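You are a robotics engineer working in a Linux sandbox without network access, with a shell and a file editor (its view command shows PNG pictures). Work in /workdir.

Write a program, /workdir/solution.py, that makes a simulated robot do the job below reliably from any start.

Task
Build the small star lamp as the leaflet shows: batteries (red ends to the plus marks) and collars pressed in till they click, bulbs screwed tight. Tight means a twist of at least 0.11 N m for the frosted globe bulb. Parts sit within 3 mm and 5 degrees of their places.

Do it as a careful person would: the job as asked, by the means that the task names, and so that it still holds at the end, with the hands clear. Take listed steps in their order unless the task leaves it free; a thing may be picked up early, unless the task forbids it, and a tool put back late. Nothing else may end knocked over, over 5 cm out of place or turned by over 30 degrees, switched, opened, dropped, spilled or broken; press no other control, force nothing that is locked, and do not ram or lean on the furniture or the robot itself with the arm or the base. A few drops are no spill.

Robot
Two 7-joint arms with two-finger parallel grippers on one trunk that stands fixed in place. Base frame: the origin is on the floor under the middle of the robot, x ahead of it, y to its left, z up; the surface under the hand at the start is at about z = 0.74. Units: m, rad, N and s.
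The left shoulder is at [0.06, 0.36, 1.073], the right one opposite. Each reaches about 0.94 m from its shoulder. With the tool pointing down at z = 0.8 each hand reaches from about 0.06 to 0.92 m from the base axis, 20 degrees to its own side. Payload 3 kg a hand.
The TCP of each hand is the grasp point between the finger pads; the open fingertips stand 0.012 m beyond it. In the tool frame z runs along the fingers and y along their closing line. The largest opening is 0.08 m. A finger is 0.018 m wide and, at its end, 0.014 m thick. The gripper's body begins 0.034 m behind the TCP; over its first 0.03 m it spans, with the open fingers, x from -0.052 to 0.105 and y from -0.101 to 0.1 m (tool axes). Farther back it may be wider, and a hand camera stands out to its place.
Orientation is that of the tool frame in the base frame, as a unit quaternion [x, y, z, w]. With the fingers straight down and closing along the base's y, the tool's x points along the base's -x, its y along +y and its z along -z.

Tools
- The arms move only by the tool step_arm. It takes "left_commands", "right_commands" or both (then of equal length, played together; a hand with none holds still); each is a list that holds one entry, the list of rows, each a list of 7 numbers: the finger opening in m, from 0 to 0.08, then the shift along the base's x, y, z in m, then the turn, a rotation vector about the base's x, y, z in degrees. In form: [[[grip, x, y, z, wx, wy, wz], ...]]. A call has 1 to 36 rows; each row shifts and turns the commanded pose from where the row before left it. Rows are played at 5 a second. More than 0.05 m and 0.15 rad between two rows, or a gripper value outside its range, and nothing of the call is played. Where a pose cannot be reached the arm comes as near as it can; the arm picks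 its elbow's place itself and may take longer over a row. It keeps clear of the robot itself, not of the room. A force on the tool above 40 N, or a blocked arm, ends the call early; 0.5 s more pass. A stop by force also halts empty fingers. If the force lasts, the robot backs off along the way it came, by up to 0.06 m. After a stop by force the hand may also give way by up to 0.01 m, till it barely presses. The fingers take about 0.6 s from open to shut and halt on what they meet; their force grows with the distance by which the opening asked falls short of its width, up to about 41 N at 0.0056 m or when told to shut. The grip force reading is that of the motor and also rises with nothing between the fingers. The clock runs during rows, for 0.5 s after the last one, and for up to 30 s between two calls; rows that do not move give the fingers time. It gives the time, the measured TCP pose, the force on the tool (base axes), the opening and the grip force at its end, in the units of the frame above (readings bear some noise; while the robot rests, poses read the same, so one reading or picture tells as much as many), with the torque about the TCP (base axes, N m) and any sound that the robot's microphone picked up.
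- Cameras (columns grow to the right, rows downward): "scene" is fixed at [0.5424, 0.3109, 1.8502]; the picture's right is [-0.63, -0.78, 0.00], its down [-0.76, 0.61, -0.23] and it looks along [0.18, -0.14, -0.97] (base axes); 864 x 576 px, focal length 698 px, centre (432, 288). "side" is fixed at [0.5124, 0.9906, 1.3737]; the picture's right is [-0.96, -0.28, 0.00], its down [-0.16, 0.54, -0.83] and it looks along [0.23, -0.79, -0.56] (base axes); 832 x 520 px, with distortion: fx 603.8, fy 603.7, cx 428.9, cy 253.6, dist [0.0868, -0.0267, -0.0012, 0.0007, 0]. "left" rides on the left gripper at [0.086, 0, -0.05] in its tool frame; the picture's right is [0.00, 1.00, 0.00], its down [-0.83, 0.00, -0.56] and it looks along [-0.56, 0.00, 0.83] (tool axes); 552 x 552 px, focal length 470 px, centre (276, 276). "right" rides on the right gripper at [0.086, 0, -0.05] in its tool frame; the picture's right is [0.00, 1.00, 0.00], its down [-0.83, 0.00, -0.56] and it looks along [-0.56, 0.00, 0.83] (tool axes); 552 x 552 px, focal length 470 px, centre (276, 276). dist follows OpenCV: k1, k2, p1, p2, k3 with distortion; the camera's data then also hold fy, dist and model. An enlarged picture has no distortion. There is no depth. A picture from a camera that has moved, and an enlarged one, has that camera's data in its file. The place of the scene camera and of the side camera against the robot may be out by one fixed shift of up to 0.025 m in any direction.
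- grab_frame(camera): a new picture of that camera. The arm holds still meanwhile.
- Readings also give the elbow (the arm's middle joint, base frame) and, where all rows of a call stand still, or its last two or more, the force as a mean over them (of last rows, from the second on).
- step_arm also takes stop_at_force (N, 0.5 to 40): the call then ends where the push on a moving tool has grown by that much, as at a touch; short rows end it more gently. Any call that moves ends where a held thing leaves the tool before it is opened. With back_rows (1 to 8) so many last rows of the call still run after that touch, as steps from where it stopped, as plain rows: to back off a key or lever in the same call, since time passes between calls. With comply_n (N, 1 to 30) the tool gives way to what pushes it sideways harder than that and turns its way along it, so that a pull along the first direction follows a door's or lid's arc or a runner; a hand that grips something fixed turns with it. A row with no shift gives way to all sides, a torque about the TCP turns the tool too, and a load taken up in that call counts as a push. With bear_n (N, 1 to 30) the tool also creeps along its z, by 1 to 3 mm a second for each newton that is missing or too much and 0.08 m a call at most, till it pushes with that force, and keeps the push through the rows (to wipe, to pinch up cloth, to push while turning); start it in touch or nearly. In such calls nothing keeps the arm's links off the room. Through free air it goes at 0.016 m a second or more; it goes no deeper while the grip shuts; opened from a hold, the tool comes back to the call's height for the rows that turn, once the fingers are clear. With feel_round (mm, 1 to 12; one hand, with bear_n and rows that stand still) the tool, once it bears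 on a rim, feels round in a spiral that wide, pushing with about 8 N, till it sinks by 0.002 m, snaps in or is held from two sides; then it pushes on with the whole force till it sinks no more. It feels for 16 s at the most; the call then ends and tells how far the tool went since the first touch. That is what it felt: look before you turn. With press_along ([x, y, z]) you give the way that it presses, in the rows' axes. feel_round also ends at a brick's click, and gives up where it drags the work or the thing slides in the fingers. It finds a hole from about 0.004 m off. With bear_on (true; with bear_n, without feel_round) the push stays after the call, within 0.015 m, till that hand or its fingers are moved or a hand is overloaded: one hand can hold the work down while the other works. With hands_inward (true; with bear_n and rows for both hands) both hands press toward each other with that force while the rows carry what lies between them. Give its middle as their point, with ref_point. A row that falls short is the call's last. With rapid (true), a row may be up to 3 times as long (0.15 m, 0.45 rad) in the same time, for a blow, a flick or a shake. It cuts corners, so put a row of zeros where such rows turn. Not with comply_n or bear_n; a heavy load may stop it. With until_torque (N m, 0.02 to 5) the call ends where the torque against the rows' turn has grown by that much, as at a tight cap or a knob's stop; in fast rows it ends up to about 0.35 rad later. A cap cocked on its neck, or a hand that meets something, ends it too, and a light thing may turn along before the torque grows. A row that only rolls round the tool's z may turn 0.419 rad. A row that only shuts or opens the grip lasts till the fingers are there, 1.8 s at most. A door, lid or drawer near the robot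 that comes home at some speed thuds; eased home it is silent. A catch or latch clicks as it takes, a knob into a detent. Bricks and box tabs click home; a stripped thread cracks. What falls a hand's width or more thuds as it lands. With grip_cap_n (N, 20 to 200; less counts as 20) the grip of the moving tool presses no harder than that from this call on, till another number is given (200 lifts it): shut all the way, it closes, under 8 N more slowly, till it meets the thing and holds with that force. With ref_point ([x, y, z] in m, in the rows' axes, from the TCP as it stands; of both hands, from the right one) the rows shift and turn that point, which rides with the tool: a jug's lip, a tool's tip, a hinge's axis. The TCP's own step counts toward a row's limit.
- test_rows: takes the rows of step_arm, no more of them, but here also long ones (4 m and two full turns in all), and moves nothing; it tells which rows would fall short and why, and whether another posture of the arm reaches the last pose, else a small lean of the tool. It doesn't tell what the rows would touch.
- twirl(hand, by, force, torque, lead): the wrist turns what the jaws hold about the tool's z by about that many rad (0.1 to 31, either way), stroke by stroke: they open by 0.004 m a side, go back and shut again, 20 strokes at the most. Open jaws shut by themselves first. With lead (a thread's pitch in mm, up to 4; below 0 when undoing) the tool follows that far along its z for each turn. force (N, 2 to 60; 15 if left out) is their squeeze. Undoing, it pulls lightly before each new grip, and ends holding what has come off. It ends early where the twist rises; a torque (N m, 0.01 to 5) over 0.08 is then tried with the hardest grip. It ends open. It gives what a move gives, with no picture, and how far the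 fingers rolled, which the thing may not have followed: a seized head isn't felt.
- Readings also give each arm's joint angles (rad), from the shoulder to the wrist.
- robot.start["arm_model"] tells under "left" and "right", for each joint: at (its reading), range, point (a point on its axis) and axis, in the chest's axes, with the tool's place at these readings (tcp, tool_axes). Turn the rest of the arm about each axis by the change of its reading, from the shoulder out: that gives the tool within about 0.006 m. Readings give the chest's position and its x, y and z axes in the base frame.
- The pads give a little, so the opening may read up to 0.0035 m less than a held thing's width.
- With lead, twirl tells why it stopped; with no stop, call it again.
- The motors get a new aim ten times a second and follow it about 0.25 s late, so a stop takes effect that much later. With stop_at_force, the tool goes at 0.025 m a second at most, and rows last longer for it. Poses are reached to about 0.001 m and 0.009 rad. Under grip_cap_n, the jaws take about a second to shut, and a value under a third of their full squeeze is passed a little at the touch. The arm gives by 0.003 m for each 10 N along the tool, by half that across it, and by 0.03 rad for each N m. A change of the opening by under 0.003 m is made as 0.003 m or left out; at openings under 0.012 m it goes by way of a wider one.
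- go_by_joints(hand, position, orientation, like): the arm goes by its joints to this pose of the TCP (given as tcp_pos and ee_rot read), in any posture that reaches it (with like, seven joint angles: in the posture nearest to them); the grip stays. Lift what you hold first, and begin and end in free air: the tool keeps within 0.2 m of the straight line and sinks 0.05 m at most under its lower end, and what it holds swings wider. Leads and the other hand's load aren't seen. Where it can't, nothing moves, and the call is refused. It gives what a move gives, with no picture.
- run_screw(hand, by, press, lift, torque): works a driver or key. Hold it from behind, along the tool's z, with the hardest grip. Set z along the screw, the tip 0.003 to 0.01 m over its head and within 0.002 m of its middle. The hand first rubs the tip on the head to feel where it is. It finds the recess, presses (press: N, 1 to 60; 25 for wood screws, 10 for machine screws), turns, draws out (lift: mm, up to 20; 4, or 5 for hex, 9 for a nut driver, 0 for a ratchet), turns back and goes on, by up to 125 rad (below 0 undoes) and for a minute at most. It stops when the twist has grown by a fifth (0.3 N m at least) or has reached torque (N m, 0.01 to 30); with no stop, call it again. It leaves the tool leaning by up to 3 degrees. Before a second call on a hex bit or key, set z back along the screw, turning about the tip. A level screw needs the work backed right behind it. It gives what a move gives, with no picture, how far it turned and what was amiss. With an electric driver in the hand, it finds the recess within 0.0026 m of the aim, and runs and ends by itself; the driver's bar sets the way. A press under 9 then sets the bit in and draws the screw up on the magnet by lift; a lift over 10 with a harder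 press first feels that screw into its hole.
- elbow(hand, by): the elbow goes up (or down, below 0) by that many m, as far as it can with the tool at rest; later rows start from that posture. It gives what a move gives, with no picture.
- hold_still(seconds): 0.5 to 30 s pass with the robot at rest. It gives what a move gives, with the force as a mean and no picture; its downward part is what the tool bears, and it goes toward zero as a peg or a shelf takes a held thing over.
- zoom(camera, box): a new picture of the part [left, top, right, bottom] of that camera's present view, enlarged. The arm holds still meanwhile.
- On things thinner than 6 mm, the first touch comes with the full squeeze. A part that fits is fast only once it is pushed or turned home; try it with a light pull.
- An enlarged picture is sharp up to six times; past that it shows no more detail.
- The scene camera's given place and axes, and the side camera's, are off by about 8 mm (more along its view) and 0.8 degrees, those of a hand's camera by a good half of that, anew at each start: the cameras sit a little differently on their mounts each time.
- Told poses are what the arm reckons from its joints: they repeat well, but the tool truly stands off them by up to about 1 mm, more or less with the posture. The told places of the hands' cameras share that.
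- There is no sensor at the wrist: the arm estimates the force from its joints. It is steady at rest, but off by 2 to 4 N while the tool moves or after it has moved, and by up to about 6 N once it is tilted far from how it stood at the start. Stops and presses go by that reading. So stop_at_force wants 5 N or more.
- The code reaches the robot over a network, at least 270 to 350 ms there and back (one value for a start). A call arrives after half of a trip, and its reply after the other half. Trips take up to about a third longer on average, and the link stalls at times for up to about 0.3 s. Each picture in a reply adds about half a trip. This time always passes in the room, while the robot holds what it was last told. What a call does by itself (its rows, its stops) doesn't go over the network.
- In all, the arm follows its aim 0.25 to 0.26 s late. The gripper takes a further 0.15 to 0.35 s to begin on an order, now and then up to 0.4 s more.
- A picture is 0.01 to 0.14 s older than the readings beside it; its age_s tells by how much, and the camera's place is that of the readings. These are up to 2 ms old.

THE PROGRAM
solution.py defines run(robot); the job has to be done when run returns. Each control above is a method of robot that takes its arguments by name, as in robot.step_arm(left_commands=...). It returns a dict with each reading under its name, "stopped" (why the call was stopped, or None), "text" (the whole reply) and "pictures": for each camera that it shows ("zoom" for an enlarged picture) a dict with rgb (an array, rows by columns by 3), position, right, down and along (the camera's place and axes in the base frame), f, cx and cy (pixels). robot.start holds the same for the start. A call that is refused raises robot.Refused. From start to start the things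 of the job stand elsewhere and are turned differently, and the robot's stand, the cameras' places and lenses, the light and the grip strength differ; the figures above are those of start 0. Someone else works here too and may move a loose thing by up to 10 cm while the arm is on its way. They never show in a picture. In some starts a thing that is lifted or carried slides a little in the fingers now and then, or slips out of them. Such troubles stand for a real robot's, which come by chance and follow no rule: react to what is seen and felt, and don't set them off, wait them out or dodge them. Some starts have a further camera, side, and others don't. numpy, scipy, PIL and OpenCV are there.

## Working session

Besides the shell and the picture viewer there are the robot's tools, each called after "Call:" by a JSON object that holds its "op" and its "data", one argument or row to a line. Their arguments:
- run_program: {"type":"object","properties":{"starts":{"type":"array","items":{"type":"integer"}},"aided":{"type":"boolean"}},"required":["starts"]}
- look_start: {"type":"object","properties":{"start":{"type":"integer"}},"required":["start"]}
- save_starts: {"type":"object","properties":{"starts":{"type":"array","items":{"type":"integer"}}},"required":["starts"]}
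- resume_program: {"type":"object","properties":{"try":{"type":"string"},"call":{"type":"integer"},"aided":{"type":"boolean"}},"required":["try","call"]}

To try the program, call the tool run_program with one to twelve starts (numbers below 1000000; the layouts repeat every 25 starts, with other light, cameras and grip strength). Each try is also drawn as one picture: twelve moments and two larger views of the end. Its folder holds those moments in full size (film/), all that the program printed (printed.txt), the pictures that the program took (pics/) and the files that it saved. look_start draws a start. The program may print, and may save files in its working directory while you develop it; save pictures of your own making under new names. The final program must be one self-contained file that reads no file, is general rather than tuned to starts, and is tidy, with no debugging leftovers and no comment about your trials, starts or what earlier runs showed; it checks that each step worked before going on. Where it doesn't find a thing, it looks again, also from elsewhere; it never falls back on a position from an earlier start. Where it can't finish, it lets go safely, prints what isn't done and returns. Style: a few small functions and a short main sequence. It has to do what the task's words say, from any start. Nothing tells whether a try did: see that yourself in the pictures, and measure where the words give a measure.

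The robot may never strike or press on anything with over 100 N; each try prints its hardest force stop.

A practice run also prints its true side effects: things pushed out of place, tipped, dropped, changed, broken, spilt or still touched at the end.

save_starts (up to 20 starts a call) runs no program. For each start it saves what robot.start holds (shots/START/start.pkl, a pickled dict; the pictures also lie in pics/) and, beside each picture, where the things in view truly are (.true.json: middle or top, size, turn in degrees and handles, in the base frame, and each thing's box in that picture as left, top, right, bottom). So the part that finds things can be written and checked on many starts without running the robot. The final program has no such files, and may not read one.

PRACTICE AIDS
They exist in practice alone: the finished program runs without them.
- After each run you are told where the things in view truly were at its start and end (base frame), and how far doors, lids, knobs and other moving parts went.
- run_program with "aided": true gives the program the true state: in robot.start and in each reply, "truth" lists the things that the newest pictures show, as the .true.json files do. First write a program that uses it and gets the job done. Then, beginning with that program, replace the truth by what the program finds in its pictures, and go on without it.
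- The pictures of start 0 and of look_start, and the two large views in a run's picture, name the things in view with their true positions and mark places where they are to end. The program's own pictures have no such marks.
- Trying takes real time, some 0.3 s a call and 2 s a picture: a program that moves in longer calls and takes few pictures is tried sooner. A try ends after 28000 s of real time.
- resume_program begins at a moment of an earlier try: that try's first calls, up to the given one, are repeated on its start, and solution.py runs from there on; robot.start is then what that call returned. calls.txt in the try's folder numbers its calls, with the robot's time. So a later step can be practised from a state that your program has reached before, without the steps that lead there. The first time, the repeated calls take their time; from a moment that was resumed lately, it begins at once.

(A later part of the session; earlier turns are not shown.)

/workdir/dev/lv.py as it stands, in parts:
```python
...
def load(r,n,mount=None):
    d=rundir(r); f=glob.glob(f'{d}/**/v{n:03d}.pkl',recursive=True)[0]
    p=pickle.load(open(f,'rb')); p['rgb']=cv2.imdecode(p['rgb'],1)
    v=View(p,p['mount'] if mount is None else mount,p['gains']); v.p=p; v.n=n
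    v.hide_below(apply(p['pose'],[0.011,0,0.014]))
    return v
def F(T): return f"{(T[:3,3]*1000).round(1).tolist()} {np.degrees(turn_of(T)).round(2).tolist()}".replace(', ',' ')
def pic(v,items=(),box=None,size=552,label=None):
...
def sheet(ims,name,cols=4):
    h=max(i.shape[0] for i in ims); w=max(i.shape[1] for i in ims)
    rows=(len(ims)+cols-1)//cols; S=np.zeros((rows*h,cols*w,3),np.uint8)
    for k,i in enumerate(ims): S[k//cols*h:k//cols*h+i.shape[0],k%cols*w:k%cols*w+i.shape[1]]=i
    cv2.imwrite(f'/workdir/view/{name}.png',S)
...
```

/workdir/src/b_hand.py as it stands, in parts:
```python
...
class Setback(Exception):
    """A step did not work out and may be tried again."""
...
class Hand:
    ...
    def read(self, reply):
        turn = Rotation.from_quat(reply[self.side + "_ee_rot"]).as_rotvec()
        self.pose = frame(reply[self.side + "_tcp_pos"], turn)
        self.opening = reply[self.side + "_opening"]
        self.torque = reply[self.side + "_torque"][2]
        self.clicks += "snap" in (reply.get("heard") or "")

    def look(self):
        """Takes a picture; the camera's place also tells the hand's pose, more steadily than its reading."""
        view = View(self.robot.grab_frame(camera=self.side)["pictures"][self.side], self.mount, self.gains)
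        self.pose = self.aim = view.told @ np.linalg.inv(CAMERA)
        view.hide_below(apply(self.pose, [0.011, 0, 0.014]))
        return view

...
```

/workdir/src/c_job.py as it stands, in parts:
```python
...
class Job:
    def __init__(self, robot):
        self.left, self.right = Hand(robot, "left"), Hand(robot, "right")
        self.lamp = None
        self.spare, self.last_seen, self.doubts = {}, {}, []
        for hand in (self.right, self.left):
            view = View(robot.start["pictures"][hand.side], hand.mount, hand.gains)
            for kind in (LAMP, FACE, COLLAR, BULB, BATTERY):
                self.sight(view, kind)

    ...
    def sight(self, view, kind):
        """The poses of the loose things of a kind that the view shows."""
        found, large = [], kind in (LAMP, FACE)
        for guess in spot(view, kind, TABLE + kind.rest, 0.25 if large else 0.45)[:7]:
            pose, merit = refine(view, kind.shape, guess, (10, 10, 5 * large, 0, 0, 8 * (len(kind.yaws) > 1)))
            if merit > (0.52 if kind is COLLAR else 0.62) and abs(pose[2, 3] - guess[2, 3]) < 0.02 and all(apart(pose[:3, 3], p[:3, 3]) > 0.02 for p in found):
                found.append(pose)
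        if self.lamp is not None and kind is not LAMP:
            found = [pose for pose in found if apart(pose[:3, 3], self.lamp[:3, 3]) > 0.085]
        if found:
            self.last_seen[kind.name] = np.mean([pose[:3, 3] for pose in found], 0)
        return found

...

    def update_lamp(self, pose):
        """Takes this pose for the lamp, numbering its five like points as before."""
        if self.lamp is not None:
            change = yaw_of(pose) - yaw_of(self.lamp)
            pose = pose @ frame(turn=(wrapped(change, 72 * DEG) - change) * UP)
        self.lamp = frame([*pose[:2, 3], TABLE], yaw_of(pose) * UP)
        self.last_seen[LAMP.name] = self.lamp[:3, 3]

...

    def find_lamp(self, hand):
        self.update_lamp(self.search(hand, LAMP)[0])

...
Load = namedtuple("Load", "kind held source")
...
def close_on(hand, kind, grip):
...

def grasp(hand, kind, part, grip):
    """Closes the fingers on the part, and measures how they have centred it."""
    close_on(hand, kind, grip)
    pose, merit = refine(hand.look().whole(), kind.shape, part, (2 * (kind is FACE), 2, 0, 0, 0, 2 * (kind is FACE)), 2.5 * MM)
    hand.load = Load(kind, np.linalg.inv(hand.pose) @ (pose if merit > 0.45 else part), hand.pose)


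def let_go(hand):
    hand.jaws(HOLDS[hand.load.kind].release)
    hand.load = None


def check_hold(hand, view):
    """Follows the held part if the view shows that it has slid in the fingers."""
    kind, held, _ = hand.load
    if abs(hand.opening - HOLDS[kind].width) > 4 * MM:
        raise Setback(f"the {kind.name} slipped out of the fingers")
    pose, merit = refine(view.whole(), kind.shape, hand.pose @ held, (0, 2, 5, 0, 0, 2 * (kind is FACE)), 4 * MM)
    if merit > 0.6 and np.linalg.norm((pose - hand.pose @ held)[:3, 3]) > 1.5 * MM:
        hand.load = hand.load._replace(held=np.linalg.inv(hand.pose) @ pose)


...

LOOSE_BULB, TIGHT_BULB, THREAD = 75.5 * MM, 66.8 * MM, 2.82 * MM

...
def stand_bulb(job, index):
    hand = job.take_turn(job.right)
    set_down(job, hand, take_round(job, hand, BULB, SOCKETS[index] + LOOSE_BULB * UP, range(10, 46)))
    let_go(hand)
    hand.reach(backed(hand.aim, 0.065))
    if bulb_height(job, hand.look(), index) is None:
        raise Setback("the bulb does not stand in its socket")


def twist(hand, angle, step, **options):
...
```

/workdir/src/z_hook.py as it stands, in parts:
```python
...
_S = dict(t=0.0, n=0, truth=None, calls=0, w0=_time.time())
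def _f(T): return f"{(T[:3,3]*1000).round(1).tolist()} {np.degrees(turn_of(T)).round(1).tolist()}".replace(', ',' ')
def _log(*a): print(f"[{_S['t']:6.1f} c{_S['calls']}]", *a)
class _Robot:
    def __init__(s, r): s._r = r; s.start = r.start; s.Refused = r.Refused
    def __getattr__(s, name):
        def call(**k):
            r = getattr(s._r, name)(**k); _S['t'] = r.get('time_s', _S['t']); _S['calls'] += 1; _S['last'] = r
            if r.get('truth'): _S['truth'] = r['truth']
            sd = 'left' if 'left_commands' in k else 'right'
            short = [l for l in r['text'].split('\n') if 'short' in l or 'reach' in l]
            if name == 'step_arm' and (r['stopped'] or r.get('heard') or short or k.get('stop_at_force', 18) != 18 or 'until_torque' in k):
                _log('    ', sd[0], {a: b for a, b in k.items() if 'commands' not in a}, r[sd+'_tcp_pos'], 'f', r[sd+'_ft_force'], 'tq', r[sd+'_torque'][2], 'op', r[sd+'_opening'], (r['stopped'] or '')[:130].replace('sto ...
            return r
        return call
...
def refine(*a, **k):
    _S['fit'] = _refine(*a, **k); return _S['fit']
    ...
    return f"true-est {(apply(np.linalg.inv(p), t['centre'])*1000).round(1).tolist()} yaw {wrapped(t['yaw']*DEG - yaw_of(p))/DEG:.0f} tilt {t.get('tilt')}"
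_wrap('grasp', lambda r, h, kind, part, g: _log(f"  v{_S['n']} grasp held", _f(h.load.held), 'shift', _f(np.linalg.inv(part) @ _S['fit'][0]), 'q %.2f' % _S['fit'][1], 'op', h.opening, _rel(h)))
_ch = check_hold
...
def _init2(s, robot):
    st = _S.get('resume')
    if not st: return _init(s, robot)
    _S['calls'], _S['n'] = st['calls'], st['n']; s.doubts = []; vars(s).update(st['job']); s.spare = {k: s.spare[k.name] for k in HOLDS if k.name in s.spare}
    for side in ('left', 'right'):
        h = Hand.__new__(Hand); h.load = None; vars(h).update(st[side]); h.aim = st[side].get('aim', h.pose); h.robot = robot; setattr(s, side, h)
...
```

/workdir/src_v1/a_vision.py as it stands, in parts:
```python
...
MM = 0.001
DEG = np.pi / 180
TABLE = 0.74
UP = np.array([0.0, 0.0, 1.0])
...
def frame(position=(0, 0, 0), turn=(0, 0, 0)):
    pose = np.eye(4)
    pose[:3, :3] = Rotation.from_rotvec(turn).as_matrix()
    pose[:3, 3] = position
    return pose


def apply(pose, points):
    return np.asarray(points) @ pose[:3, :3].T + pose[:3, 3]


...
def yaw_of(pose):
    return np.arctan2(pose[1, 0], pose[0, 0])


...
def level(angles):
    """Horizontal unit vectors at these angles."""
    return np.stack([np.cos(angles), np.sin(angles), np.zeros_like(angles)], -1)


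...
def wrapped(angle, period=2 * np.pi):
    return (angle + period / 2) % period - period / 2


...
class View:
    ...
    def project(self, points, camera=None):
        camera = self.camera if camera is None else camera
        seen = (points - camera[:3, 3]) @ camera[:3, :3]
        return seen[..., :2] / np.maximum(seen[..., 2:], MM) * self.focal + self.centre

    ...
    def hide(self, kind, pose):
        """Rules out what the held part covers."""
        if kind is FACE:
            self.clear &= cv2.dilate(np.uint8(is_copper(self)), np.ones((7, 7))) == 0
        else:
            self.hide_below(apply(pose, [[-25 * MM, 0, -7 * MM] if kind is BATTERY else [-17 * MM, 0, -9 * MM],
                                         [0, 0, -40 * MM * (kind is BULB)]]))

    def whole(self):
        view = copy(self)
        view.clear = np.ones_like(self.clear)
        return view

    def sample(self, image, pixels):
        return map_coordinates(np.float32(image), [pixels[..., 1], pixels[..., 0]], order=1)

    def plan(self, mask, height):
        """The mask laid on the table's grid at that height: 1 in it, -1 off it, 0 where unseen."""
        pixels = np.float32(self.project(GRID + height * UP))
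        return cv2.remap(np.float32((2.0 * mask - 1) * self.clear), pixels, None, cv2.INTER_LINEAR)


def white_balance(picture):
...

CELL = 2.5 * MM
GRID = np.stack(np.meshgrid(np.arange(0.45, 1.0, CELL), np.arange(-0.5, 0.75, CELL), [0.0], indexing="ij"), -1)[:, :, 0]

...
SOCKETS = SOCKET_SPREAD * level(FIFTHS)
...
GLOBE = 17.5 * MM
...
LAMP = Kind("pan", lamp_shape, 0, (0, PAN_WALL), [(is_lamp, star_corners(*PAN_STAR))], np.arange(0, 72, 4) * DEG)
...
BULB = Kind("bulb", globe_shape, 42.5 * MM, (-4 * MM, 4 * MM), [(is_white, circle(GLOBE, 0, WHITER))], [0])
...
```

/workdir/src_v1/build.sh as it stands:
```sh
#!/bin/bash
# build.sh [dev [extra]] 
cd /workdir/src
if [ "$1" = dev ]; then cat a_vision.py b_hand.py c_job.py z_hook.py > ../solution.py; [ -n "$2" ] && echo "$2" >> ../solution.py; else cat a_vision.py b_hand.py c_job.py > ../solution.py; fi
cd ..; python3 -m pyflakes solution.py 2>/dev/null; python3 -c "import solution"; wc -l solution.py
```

```bash
cd /workdir; grep -v "sight" runs/022_start0/printed.txt | cut -c1-190 | sed "s/{'stop_at_force': /{/; s/(right hand): the push on the.*//" | head -130
```

```text
wall start 19:48:04
[   0.0 c73] == find_pan [] wall 2
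[   0.0 c73] == fit_battery [0] wall 2
[   0.0 c73] == fit_battery [1] wall 2
[   0.0 c73] == calibrate [] wall 2
[   0.0 c73] == lay_face [] wall 2
[   0.0 c73] == fit_collar [3] wall 2
[ 134.4 c82]   v26 close [719.2 33.3 747.0] [0.0 0.0 0.0] q 0.11 truth [0.72, 0.034, 0.747] yaw -118.0 tilt 0
[ 140.2 c86]   v27 grasp held [-3.2 -0.2 10.2] [0.2 164.0 0.0] shift [-0.0 -0.4 0.0] [0.0 0.0 0.0] q 0.48 op 0.0297 true-est [-0.3, -0.2, 0.0] yaw 21 tilt 0
[ 142.7 c88]   v28 hold change [0.0 0.3 0.5] [-0.0 0.0 -0.0] op 0.0297 q 0.57  true-est [-0.7, -0.3, -0.2] yaw 22 tilt 0
[ 142.7 c88]   v28 lamp [763.8 149.2 740.0] [0.0 0.0 -6.2] q 1.00
[ 144.5 c90]   v29 hold change [0.0 -0.0 0.7] [-0.0 -0.0 -0.0] op 0.0297 q 0.65  true-est [-1.1, 0.1, -0.4] yaw 21 tilt 0
[ 147.0 c91]      r {12} [0.6989, 0.1112, 0.7938] f [-1.1, 0.2, 3.1] tq 0.03 op 0.0295   
[ 147.0 c91]   set down off [1.3 0.4 6.1] [-0.2 0.0 0.0]
[ 154.0 c95]      r {30} [0.7011, 0.1124, 0.798] f [1.7, 1.2, 4.5] tq 0.23 op 0.0235 row 9 (right hand): the force on the tool changed by as much as was asked; the commanded
[ 155.4 c96] == fit_collar [4] wall 84
[ 160.2 c100]   v31 close [726.3 -98.4 747.0] [0.0 0.0 0.0] q 0.65 truth [0.727, -0.098, 0.747] yaw -84.0 tilt 0
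[ 165.3 c104]   v32 grasp held [-4.2 0.0 10.3] [0.4 159.1 0.0] shift [0.0 -0.1 0.0] [0.0 0.0 -0.0] q 0.42 op 0.0293 true-est [-0.8, -0.1, 0.0] yaw 75 tilt 0
[ 168.1 c106]   v33 hold change [-0.0 0.0 0.8] [0.0 0.0 -0.0] op 0.0293 q 0.66  true-est [0.3, 0.2, 0.3] yaw 75 tilt 0
[ 168.1 c106]   v33 lamp [764.4 150.5 740.5] [0.0 0.0 -6.1] q 0.97
[ 170.1 c108]   v34 hold change [0.0 0.2 0.8] [-0.0 0.0 0.0] op 0.0293 q 0.67  true-est [-0.7, 0.1, -0.2] yaw 75 tilt 0
[ 172.5 c109]      r {12} [0.7802, 0.0775, 0.8003] f [-2.1, 1.0, 9.6] tq -0.03 op 0.0293   
[ 175.2 c110]      r {'bear_n': 8, 'feel_round': 4, 'press_along': [0, 0, -1]} [0.7786, 0.0766, 0.7925] f [0.4, 1.3, 0.2] tq 0.16 op 0.0293 row 3 (right hand): it sank and bears again, or is
[ 175.2 c110]   set down off [1.7 0.6 4.4] [0.1 1.1 -0.5]
[ 181.8 c114]      r {30} [0.7799, 0.0766, 0.7987] f [0.3, 0.2, 3.0] tq -0.04 op 0.0242 row 9 (right hand): the force on the tool changed by as much as was asked; the comman
[ 183.3 c115] == fit_collar [2] wall 155
[ 189.6 c118]   v35 lamp [763.3 149.7 740.2] [0.0 0.0 -5.9] q 1.00
[ 208.8 c128]   v36 close [710.5 -205.9 747.0] [0.0 0.0 0.0] q 0.89 truth [0.711, -0.206, 0.747] yaw -89.0 tilt 0
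[ 214.8 c132]   v37 grasp held [-3.1 -0.8 10.7] [-0.1 163.8 0.6] shift [0.0 1.0 0.0] [0.0 0.0 0.0] q 0.17 op 0.0293 true-est [-0.2, 1.2, 0.0] yaw 78 tilt 0
[ 218.7 c134]   v38 hold change [0.0 0.9 1.4] [0.0 0.0 -0.0] op 0.0293 q 0.71 TAKEN true-est [-0.1, -0.2, -1.8] yaw 78 tilt 0
[ 218.7 c134]   v38 lamp [661.9 148.2 740.2] [0.0 0.0 4.2] q 0.84
[ 220.6 c136]   v39 hold change [0.0 -0.1 0.0] [-0.0 0.0 -0.0] op 0.0293 q 0.77  true-est [0.3, -1.0, -1.0] yaw 77 tilt 0
[ 223.0 c137]      r {12} [0.598, 0.1865, 0.7918] f [0.4, 0.3, 0.1] tq 0.12 op 0.0293   
[ 223.0 c137]   set down off [1.1 0.1 5.0] [-0.0 -0.0 0.1]
[ 229.3 c141]      r {30} [0.6008, 0.1876, 0.7982] f [0.1, -1.2, 3.4] tq 0.19 op 0.0242 row 9 (right hand): the force on the tool changed by as much as was asked; the comman
[ 230.7 c142] == fit_collar [0] wall 273
[ 237.1 c146]   v41 close [627.3 -131.7 747.0] [0.0 0.0 0.0] q 0.84 truth [0.628, -0.132, 0.747] yaw -114.0 tilt 0
[ 242.5 c150]   v42 grasp held [-4.2 0.5 9.2] [-0.3 155.8 -0.1] shift [0.0 0.1 0.0] [0.0 0.0 -0.0] q 0.48 op 0.0293 true-est [-0.9, -0.4, 0.0] yaw 44 tilt 0
[ 245.9 c152]   v43 hold change [0.0 -0.5 1.0] [0.0 -0.0 0.0] op 0.0293 q 0.69  true-est [-0.6, -0.4, 0.1] yaw 45 tilt 0
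[ 245.9 c152]   v43 lamp [661.5 148.7 740.1] [0.0 0.0 4.2] q 0.90
[ 247.8 c154]   v44 hold change [0.0 1.4 -1.5] [0.0 -0.0 -0.0] op 0.0293 q 0.29  true-est [0.3, -0.1, 0.4] yaw 45 tilt 0
[ 250.1 c155]      r {12} [0.7346, 0.153, 0.7921] f [-0.2, 0.8, 1.0] tq 0.21 op 0.0293   
[ 250.1 c155]   set down off [1.4 0.8 5.0] [-0.0 0.2 -0.1]
[ 256.6 c159]      r {30} [0.7356, 0.153, 0.7986] f [0.8, 0.7, 2.9] tq 0.09 op 0.0242 row 9 (right hand): the force on the tool changed by as much as was asked; the commande
[ 258.2 c160] == fit_collar [1] wall 335
[ 261.7 c162]   v45 close [758.8 -269.0 747.0] [0.0 0.0 0.0] q 0.72 truth [0.76, -0.269, 0.747] yaw -68.0 tilt 0
[ 267.2 c166]   v46 grasp held [-4.2 0.1 9.0] [-0.2 155.8 -0.1] shift [0.0 -0.2 0.0] [0.0 0.0 0.0] q 0.37 op 0.0293 true-est [-1.2, 0.1, 0.0] yaw 105 tilt 0
[ 271.6 c168]   v47 hold change [0.0 0.0 1.0] [-0.0 -0.0 -0.0] op 0.0293 q 0.72  true-est [-0.5, 0.2, 0.0] yaw 104 tilt 0
[ 271.6 c168]   v47 lamp [661.3 148.2 740.5] [0.0 0.0 4.1] q 0.88
[ 273.6 c170]   v48 hold change [0.0 0.1 1.0] [-0.0 -0.0 0.0] op 0.0293 q 0.78  true-est [-0.0, -0.2, 0.4] yaw 104 tilt 0
[ 275.9 c171]      r {12} [0.6786, 0.2193, 0.7926] f [-0.1, 0.9, 0.4] tq -0.06 op 0.0293   
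[ 275.9 c171]   set down off [1.2 0.4 5.6] [-0.0 -0.1 -0.1]
[ 282.2 c175]      r {30} [0.6793, 0.2189, 0.7986] f [0.4, -0.2, 4.0] tq 0.02 op 0.0242 row 9 (right hand): the force on the tool changed by as much as was asked; the comman
[ 283.8 c176] == draw_near [] wall 398
[ 283.8 c176] == stand_bulb [1] wall 398
[ 290.2 c180]   v50 close [813.0 -172.2 782.5] [0.0 0.0 0.0] q 0.87 truth [0.813, -0.172, 0.773] yaw -89.0 tilt 0
[ 296.1 c184]   v51 grasp held [0.8 0.4 -0.1] [0.1 158.0 0.2] shift [-0.0 -0.3 0.0] [0.0 0.0 -0.0] q 0.23 op 0.033 true-est [-0.0, -0.2, -9.5] yaw 77 tilt 0
[ 300.6 c186]   v52 hold change [0.0 -0.4 1.5] [-0.0 0.0 0.0] op 0.033 q 0.79 TAKEN true-est [0.2, 0.4, -11.4] yaw 77 tilt 0
[ 300.6 c186]   v52 lamp [661.5 148.6 740.6] [0.0 0.0 4.1] q 0.89
[ 302.4 c188]   v53 hold change [-0.0 -0.0 0.1] [0.0 0.0 0.0] op 0.033 q 0.75  true-est [0.6, 0.0, -11.2] yaw 77 tilt 0
[ 304.7 c189]      r {12} [0.6783, 0.219, 0.8148] f [-2.2, -1.3, 6.4] tq 0.09 op 0.033   
[ 304.7 c189]   set down off [1.2 0.5 1.2] [0.0 -0.0 -0.0]
[ 307.8 c192]   v54 bulb 1 height 77.05 off [ 0.3 -0.1 77. ] q 1.00 truth [0.679, 0.22, 0.806] yaw -60.0 tilt 0
[ 307.8 c192] == stand_bulb [0] wall 452
[ 311.4 c194]   v55 close [812.2 -104.2 782.5] [0.0 0.0 0.0] q 0.98 truth [0.812, -0.104, 0.773] yaw -89.0 tilt 0
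[ 317.0 c198]   v56 grasp held [-0.5 0.0 0.0] [-0.1 158.1 0.2] shift [0.0 0.0 0.0] [0.0 0.0 -0.0] q 0.26 op 0.033 true-est [0.1, -0.2, -9.5] yaw 72 tilt 0
[ 320.6 c200]   v57 hold change [0.0 -0.0 1.0] [-0.0 0.0 -0.0] op 0.033 q 0.78  true-est [0.2, 0.1, -9.6] yaw 72 tilt 0
[ 320.6 c200]   v57 lamp [661.9 148.9 740.3] [0.0 0.0 4.0] q 0.67
[ 322.4 c202]   v58 hold change [0.0 0.0 0.9] [-0.0 0.0 -0.0] op 0.033 q 0.67  true-est [-0.3, -0.0, -9.9] yaw 72 tilt 0
[ 324.9 c203]      r {12} [0.7358, 0.1536, 0.8159] f [0.5, 0.8, 1.0] tq 0.04 op 0.033 row 5 (right hand): the force on the tool changed by as much as was asked; the commande
[ 324.9 c203]   set down off [0.9 0.4 0.2] [0.1 0.0 0.0]
[ 327.7 c206]   v59 bulb 0 height 77.29 off [ 0.5  0.6 77.3] q 0.99 truth [0.736, 0.154, 0.806] yaw -71.0 tilt 0
[ 327.7 c206] == stand_bulb [2] wall 501
[ 331.2 c208]   v60 close [877.5 -205.0 782.5] [0.0 0.0 0.0] q 0.78 truth [0.878, -0.205, 0.773] yaw -89.0 tilt 0
[ 336.8 c212]   v61 grasp held [0.4 -0.3 -0.2] [0.2 162.0 0.3] shift [0.0 0.3 0.0] [0.0 0.0 -0.0] q 0.26 op 0.033 true-est [-0.3, 1.0, -9.5] yaw 80 tilt 1
[ 341.6 c214]   v62 hold change [0.0 0.3 1.2] [-0.0 0.0 -0.0] op 0.033 q 0.59  true-est [-0.4, -0.1, -10.1] yaw 80 tilt 1
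[ 341.6 c214]   v62 lamp [662.6 148.2 740.0] [0.0 0.0 4.3] q 0.47
[ 346.3 c218]   v64 hold change [0.0 0.3 1.2] [0.0 -0.0 -0.0] op 0.033 q 0.57  true-est [0.4, -0.5, -9.2] yaw 80 tilt 1
[ 346.3 c218]   v64 lamp [662.6 148.1 739.9] [0.0 0.0 4.3] q 0.48
[ 351.2 c222]   v66 hold change [0.0 0.3 1.2] [0.0 0.0 0.0] op 0.033 q 0.57  true-est [0.3, -0.4, -9.9] yaw 81 tilt 1
[ 351.2 c222]   v66 lamp [662.7 148.2 739.9] [0.0 0.0 4.3] q 0.46
[ 353.5 c224] !!!! setback the lamp can't be made out
stand_bulb: the lamp can't be made out
[ 359.8 c226]      r {12} [0.8765, -0.2065, 0.7824] f [0.7, 0.8, 2.0] tq 0.02 op 0.033   
[ 368.2 c232]   v69 close [877.4 -204.7 782.5] [0.0 0.0 0.0] q 0.90 truth [0.878, -0.205, 0.773] yaw -89.0 tilt 0
[ 373.5 c236]   v70 grasp held [0.2 0.1 -0.1] [0.3 161.9 0.1] shift [0.0 -0.0 0.0] [0.0 0.0 -0.0] q 0.23 op 0.033 true-est [-0.5, 0.4, -9.5] yaw 80 tilt 0
[ 377.9 c238]   v71 hold change [0.0 -0.0 1.5] [-0.0 -0.0 0.0] op 0.033 q 0.59  true-est [0.0, -0.2, -9.9] yaw 80 tilt 0
[ 377.9 c238]   v71 lamp [662.5 148.3 739.9] [0.0 0.0 4.4] q 0.48
[ 382.7 c242]   v73 hold change [0.0 -0.0 1.5] [-0.0 -0.0 0.0] op 0.033 q 0.61  true-est [0.2, -0.4, -10.0] yaw 80 tilt 0
[ 382.7 c242]   v73 lamp [662.5 148.1 739.9] [0.0 0.0 4.4] q 0.47
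[ 387.7 c246]   v75 hold change [0.0 -0.0 1.5] [0.0 0.0 0.0] op 0.033 q 0.63  true-est [0.2, -0.7, -10.1] yaw 80 tilt 0
[ 387.7 c246]   v75 lamp [662.7 148.4 739.9] [0.0 0.0 4.4] q 0.48
[ 390.1 c248] !!!! setback the lamp can't be made out
stand_bulb: the lamp can't be made out
[ 396.6 c250]      r {12} [0.8775, -0.2065, 0.7829] f [0.0, 0.4, 0.6] tq 0.14 op 0.033   
[ 404.8 c256]   v78 close [878.4 -205.4 782.5] [0.0 0.0 0.0] q 0.85 truth [0.878, -0.206, 0.773] yaw -89.0 tilt 0
[ 410.5 c260]   v79 grasp held [0.3 -1.1 0.1] [-0.4 162.1 -0.2] shift [0.0 1.0 0.0] [0.0 0.0 0.0] q 0.20 op 0.033 true-est [0.7, 1.5, -9.5] yaw 80 tilt 2
[ 415.3 c262]   v80 hold change [0.0 1.1 1.5] [-0.0 -0.0 0.0] op 0.033 q 0.56  true-est [0.0, 0.6, -9.5] yaw 80 tilt 2
[ 415.3 c262]   v80 lamp [662.8 148.3 739.9] [0.0 0.0 4.4] q 0.46
[ 420.2 c266]   v82 hold change [-0.0 1.0 1.5] [-0.0 -0.0 0.0] op 0.033 q 0.62 TAKEN true-est [0.8, -1.0, -10.8] yaw 80 tilt 1
[ 420.2 c266]   v82 lamp [662.8 148.3 740.0] [0.0 0.0 4.3] q 0.49
[ 425.2 c270]   v84 hold change [0.0 0.0 0.0] [-0.0 0.0 0.0] op 0.033 q 0.58  true-est [0.2, -0.6, -11.4] yaw 80 tilt 2
[ 425.2 c270]   v84 lamp [662.6 148.3 740.0] [0.0 0.0 4.3] q 0.45
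[ 427.7 c272] !!!! setback the lamp can't be made out
stand_bulb: the lamp can't be made out
[ 434.2 c274]      r {12} [0.8785, -0.2073, 0.7835] f [0.6, 1.7, 0.6] tq 0.12 op 0.033   
[ 442.5 c280]   v87 close [879.0 -205.6 782.5] [0.0 0.0 0.0] q 0.78 truth [0.879, -0.206, 0.773] yaw -89.0 tilt 0
[ 448.0 c284]   v88 grasp held [-0.4 -0.5 -0.5] [-0.2 161.9 0.1] shift [-0.0 0.5 0.0] [0.0 0.0 -0.0] q 0.23 op 0.033 true-est [0.1, 0.4, -9.5] yaw 80 tilt 1
[ 453.0 c286]   v89 hold change [0.0 0.5 1.4] [0.0 -0.0 0.0] op 0.033 q 0.59  true-est [-0.1, 0.1, -9.5] yaw 80 tilt 1
[ 453.0 c286]   v89 lamp [662.7 148.3 739.9] [0.0 0.0 4.4] q 0.47
[ 457.9 c290]   v91 hold change [0.0 0.5 1.4] [0.0 -0.0 -0.0] op 0.033 q 0.61  true-est [-0.2, -0.1, -9.6] yaw 80 tilt 1
[ 457.9 c290]   v91 lamp [662.3 148.3 739.9] [0.0 0.0 4.3] q 0.46
[ 462.6 c294]   v93 hold change [0.0 0.5 1.3] [-0.0 -0.0 0.0] op 0.033 q 0.61  true-est [0.1, -0.1, -10.1] yaw 80 tilt 1
[ 462.6 c294]   v93 lamp [662.5 148.2 740.0] [0.0 0.0 4.3] q 0.46
[ 465.0 c296] !!!! setback the lamp can't be made out
stand_bulb: the lamp can't be made out
[ 471.4 c298]      r {12} [0.8793, -0.2069, 0.7824] f [0.4, 0.1, 1.3] tq 0.07 op 0.033   
[ 479.5 c304]   v96 close [879.1 -205.5 782.5] [0.0 0.0 0.0] q 0.71 truth [0.879, -0.206, 0.773] yaw -89.0 tilt 0
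[ 485.3 c308]   v97 grasp held [-0.6 0.5 0.4] [0.0 162.2 0.2] shift [0.0 -0.5 0.0] [0.0 0.0 0.0] q 0.21 op 0.033 true-est [0.2, 0.4, -9.5] yaw 80 tilt 0
[ 490.2 c310]   v98 hold change [0.0 -0.5 1.4] [-0.0 0.0 0.0] op 0.033 q 0.55  true-est [0.7, -0.9, -9.3] yaw 80 tilt 0
[ 490.2 c310]   v98 lamp [662.5 148.3 739.9] [0.0 0.0 4.3] q 0.48
[ 495.0 c314]   v100 hold change [0.0 -0.5 1.4] [-0.0 -0.0 -0.0] op 0.033 q 0.54  true-est [0.1, -0.8, -9.5] yaw 80 tilt 0
[ 495.0 c314]   v100 lamp [662.6 148.4 740.0] [0.0 0.0 4.4] q 0.46
[ 499.8 c318]   v102 hold change [0.0 -0.5 1.4] [0.0 0.0 0.0] op 0.033 q 0.52  true-est [0.3, -0.3, -10.0] yaw 81 tilt 0
[ 499.8 c318]   v102 lamp [662.6 148.2 739.4] [0.0 0.0 4.3] q 0.47
[ 502.2 c320] !!!! setback the lamp can't be made out
Traceback (most recent call last):
  File "solution.py", line 1064, in run
    try: _run(_Robot(robot))
         ~~~~^^^^^^^^^^^^^^^
```

```bash
cd /workdir/dev; python3 - <<'E'
from lv import *
ims=[]
for n in (52,57,62,59,38,44,46,29):
    v=load(22,n); ims.append(pic(v,[(lamp_shape,v.p['lamp'])],size=480))
sheet(ims,'v',4)
E
```

```text
(no output)
```

View /workdir/view/v.png

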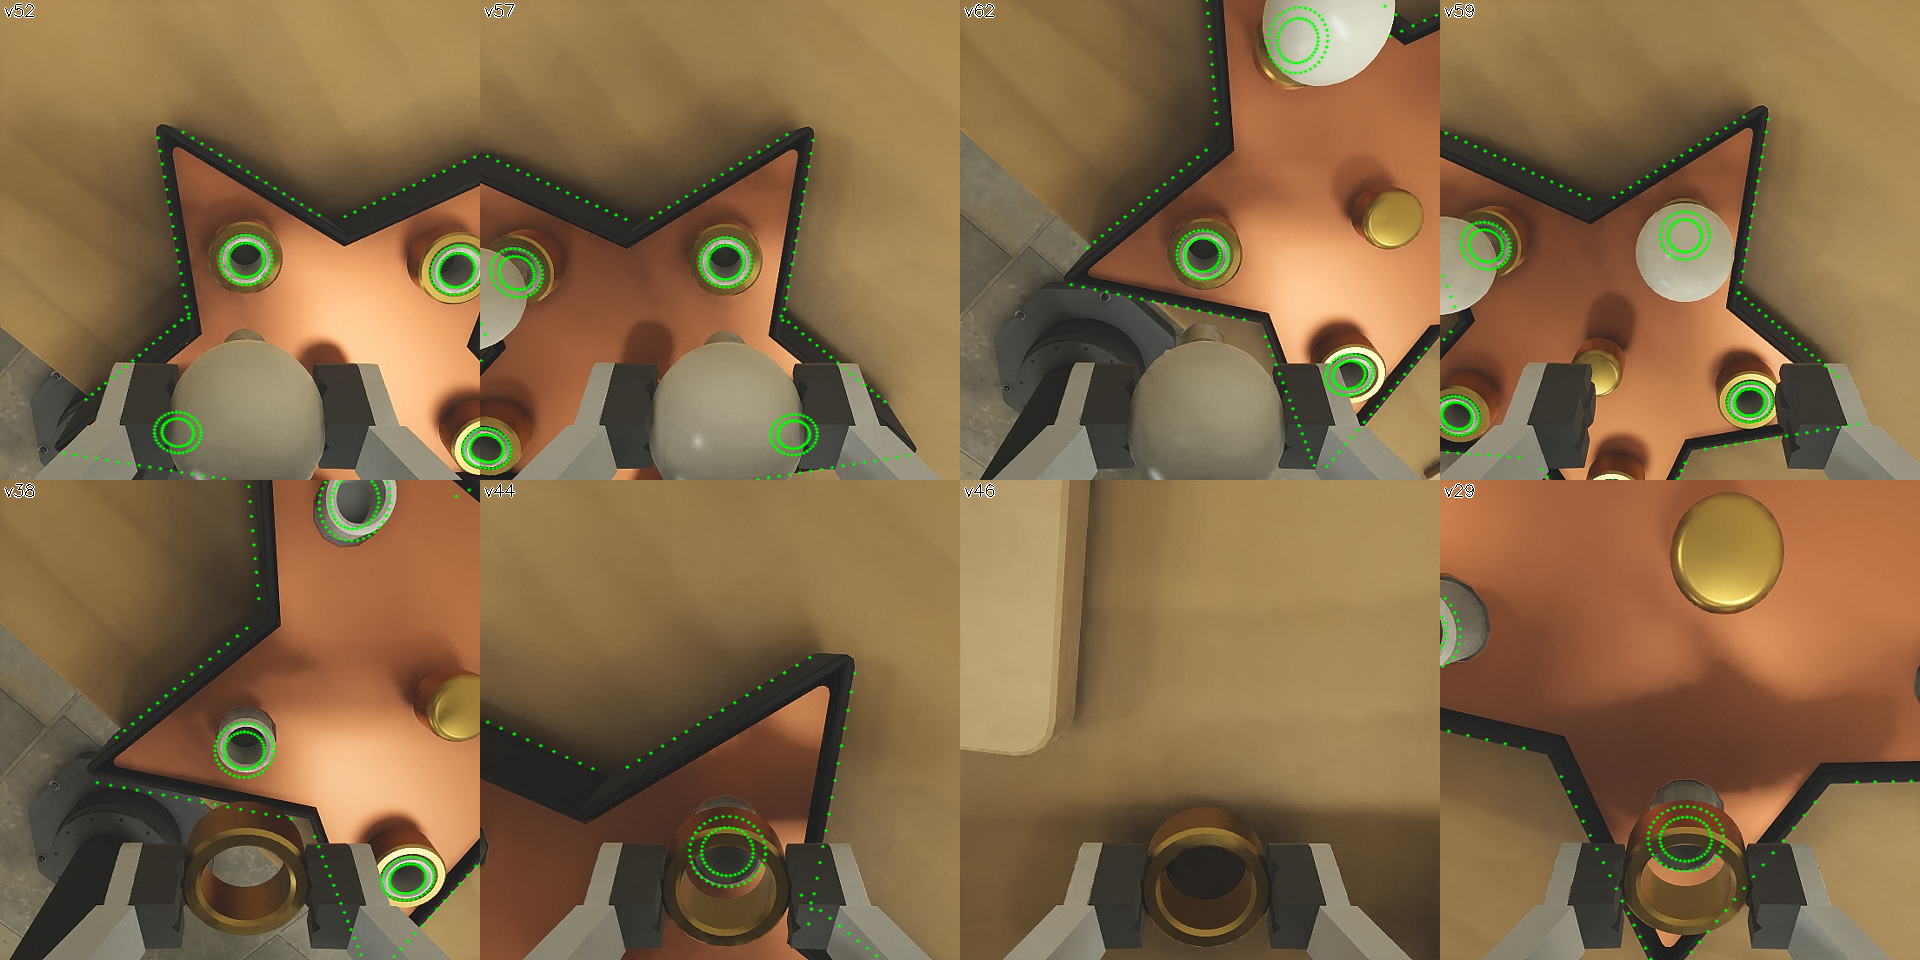

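```bash
cd /workdir; python3 - <<'E'
p='src/a_vision.py'; s=open(p).read()
s=s.replace('''    def whole(self):
        view = copy(self)
        view.clear = np.ones_like(self.clear)
        return view
''','''    def whole(self):
        view = copy(self)
        view.clear = np.ones_like(self.clear)
        return view

    def without(self, centres, radius):
        """The view less what balls of that radius cover."""
        view, clear = copy(self), np.uint8(self.clear)
        for centre in centres:
            rim = self.project(centre + radius * BALL)
            cv2.fillConvexPoly(clear, cv2.convexHull(np.int32(np.clip(rim, -5000, 5000))), 0)
        view.clear = clear > 0
        return view
''')
s=s.replace('''CELL = 2.5 * MM
''','''BALL = np.vstack([np.cos(rise) * level(np.arange(0, 360, 20) * DEG) + np.sin(rise) * UP for rise in np.arange(-80, 90, 20) * DEG])
CELL = 2.5 * MM
''')
open(p,'w').write(s)
p='src/c_job.py'; s=open(p).read()
s=s.replace("        self.spare, self.last_seen, self.doubts = {}, {}, []\n","        self.spare, self.last_seen, self.bulbs, self.doubts = {}, {}, set(), []\n")
s=s.replace('''            pose, merit = refine(view, kind.shape, guess, (10, 10, 5 * large, 0, 0, 8 * (len(kind.yaws) > 1)))
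''','''            shown = self.past_bulbs(view, guess) if kind is LAMP else view
            pose, merit = refine(shown, kind.shape, guess, (10, 10, 5 * large, 0, 0, 8 * (len(kind.yaws) > 1)))
''')
a=s.index('    def update_lamp'); b=s.index('    def find_lamp')
s=s[:a]+'''    def numbered(self, lamp):
        """The lamp's pose with its five like points numbered as before."""
        change = 0 if self.lamp is None else yaw_of(lamp) - yaw_of(self.lamp)
        return frame([*lamp[:2, 3], TABLE], (yaw_of(lamp) + wrapped(change, 72 * DEG) - change) * UP)

    def past_bulbs(self, view, lamp):
        """The view less what the bulbs of a lamp at that pose cover."""
        centres = [SOCKETS[index] + height * UP for index in self.bulbs for height in (0.06, 0.076)]
        return view.without(apply(self.numbered(lamp), np.reshape(centres, (-1, 3))), GLOBE + 3 * MM)

    def update_lamp(self, pose):
        self.lamp = self.numbered(pose)
        self.last_seen[LAMP.name] = self.lamp[:3, 3]

    def track_lamp(self, view):
        """Measures the lamp anew; tells whether it is about where it was."""
        pose, merit = refine(self.past_bulbs(view, self.lamp), lamp_shape, self.lamp, (5, 5, 0.3, 0, 0, 3), 5 * MM)
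        if merit > 0.5:
            self.update_lamp(pose)
        return merit > 0.5

'''+s[b:]
s=s.replace('''        raise Setback("the bulb does not stand in its socket")
''','''        raise Setback("the bulb does not stand in its socket")
    job.bulbs.add(index)
''')
a=s.index('def grasp('); b=s.index('def let_go')
s=s[:a]+'''def grasp(hand, kind, part, grip):
    """Closes the fingers on the part, which centres it between them."""
    close_on(hand, kind, grip)
    hand.look()
    hand.load = Load(kind, np.linalg.inv(hand.pose) @ part, hand.pose)
    hand.load.held[1, 3] = 0


'''+s[b:]
s=s.replace("[:3, 3]) > 1.5 * MM:\n        hand.load","[:3, 3]) > 2.2 * MM:\n        hand.load")
s=s.replace("LOOSE_BULB, TIGHT_BULB, THREAD = 75.5 * MM","LOOSE_BULB, TIGHT_BULB, THREAD = 75.5 * MM")
open(p,'w').write(s)
p='src/z_hook.py'; s=open(p).read()
s=s.replace("'shift', _f(np.linalg.inv(part) @ _S['fit'][0]), 'q %.2f' % _S['fit'][1], 'op'","'op'")
s=s.replace("s.doubts = [];","s.doubts = []; s.bulbs = set();")
s=s.replace("(r['stopped'] or '')[:130].replace('stopped in ','')","_why(r['stopped'])")
s=s.replace("class _Robot:","def _why(t): return '' if not t else 'STOP' if 'as much as was asked' in t else t.split('): ',1)[-1][:110]\nclass _Robot:")
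s=s.replace("{a: b for a, b in k.items() if 'commands' not in a}","[b for a, b in k.items() if 'commands' not in a]")
open(p,'w').write(s)
E
cd dev; python3 - <<'E'
from lv import *
job=Job.__new__(Job); job.last_seen={}
for n,b in ((57,{1}),(62,{0,1}),(63,{0,1}),(59,{0,1})):
    v=load(22,n); job.lamp=v.p['lamp']; job.bulbs=b
    if v.p['load']: v.hide(BULB,v.p['pose']@v.p['load'][1])
    p,q=refine(job.past_bulbs(v,job.lamp),lamp_shape,job.lamp,(5,5,.3,0,0,3),5*MM); print(n,F(p),q)
E
cd ..; src/build.sh dev "_S['maxfail']=5"
```

```text
57 [662.0 149.0 740.4] [0.0 0.0 4.01] 0.8429752066115702
62 [662.6 148.2 740.1] [0.0 0.0 4.27] 0.7711864406779662
63 [662.8 148.4 740.0] [0.0 0.0 4.2] 0.9416666666666667
59 [662.6 148.9 740.0] [0.0 0.0 4.3] 0.5636363636363636
1087 solution.py
```

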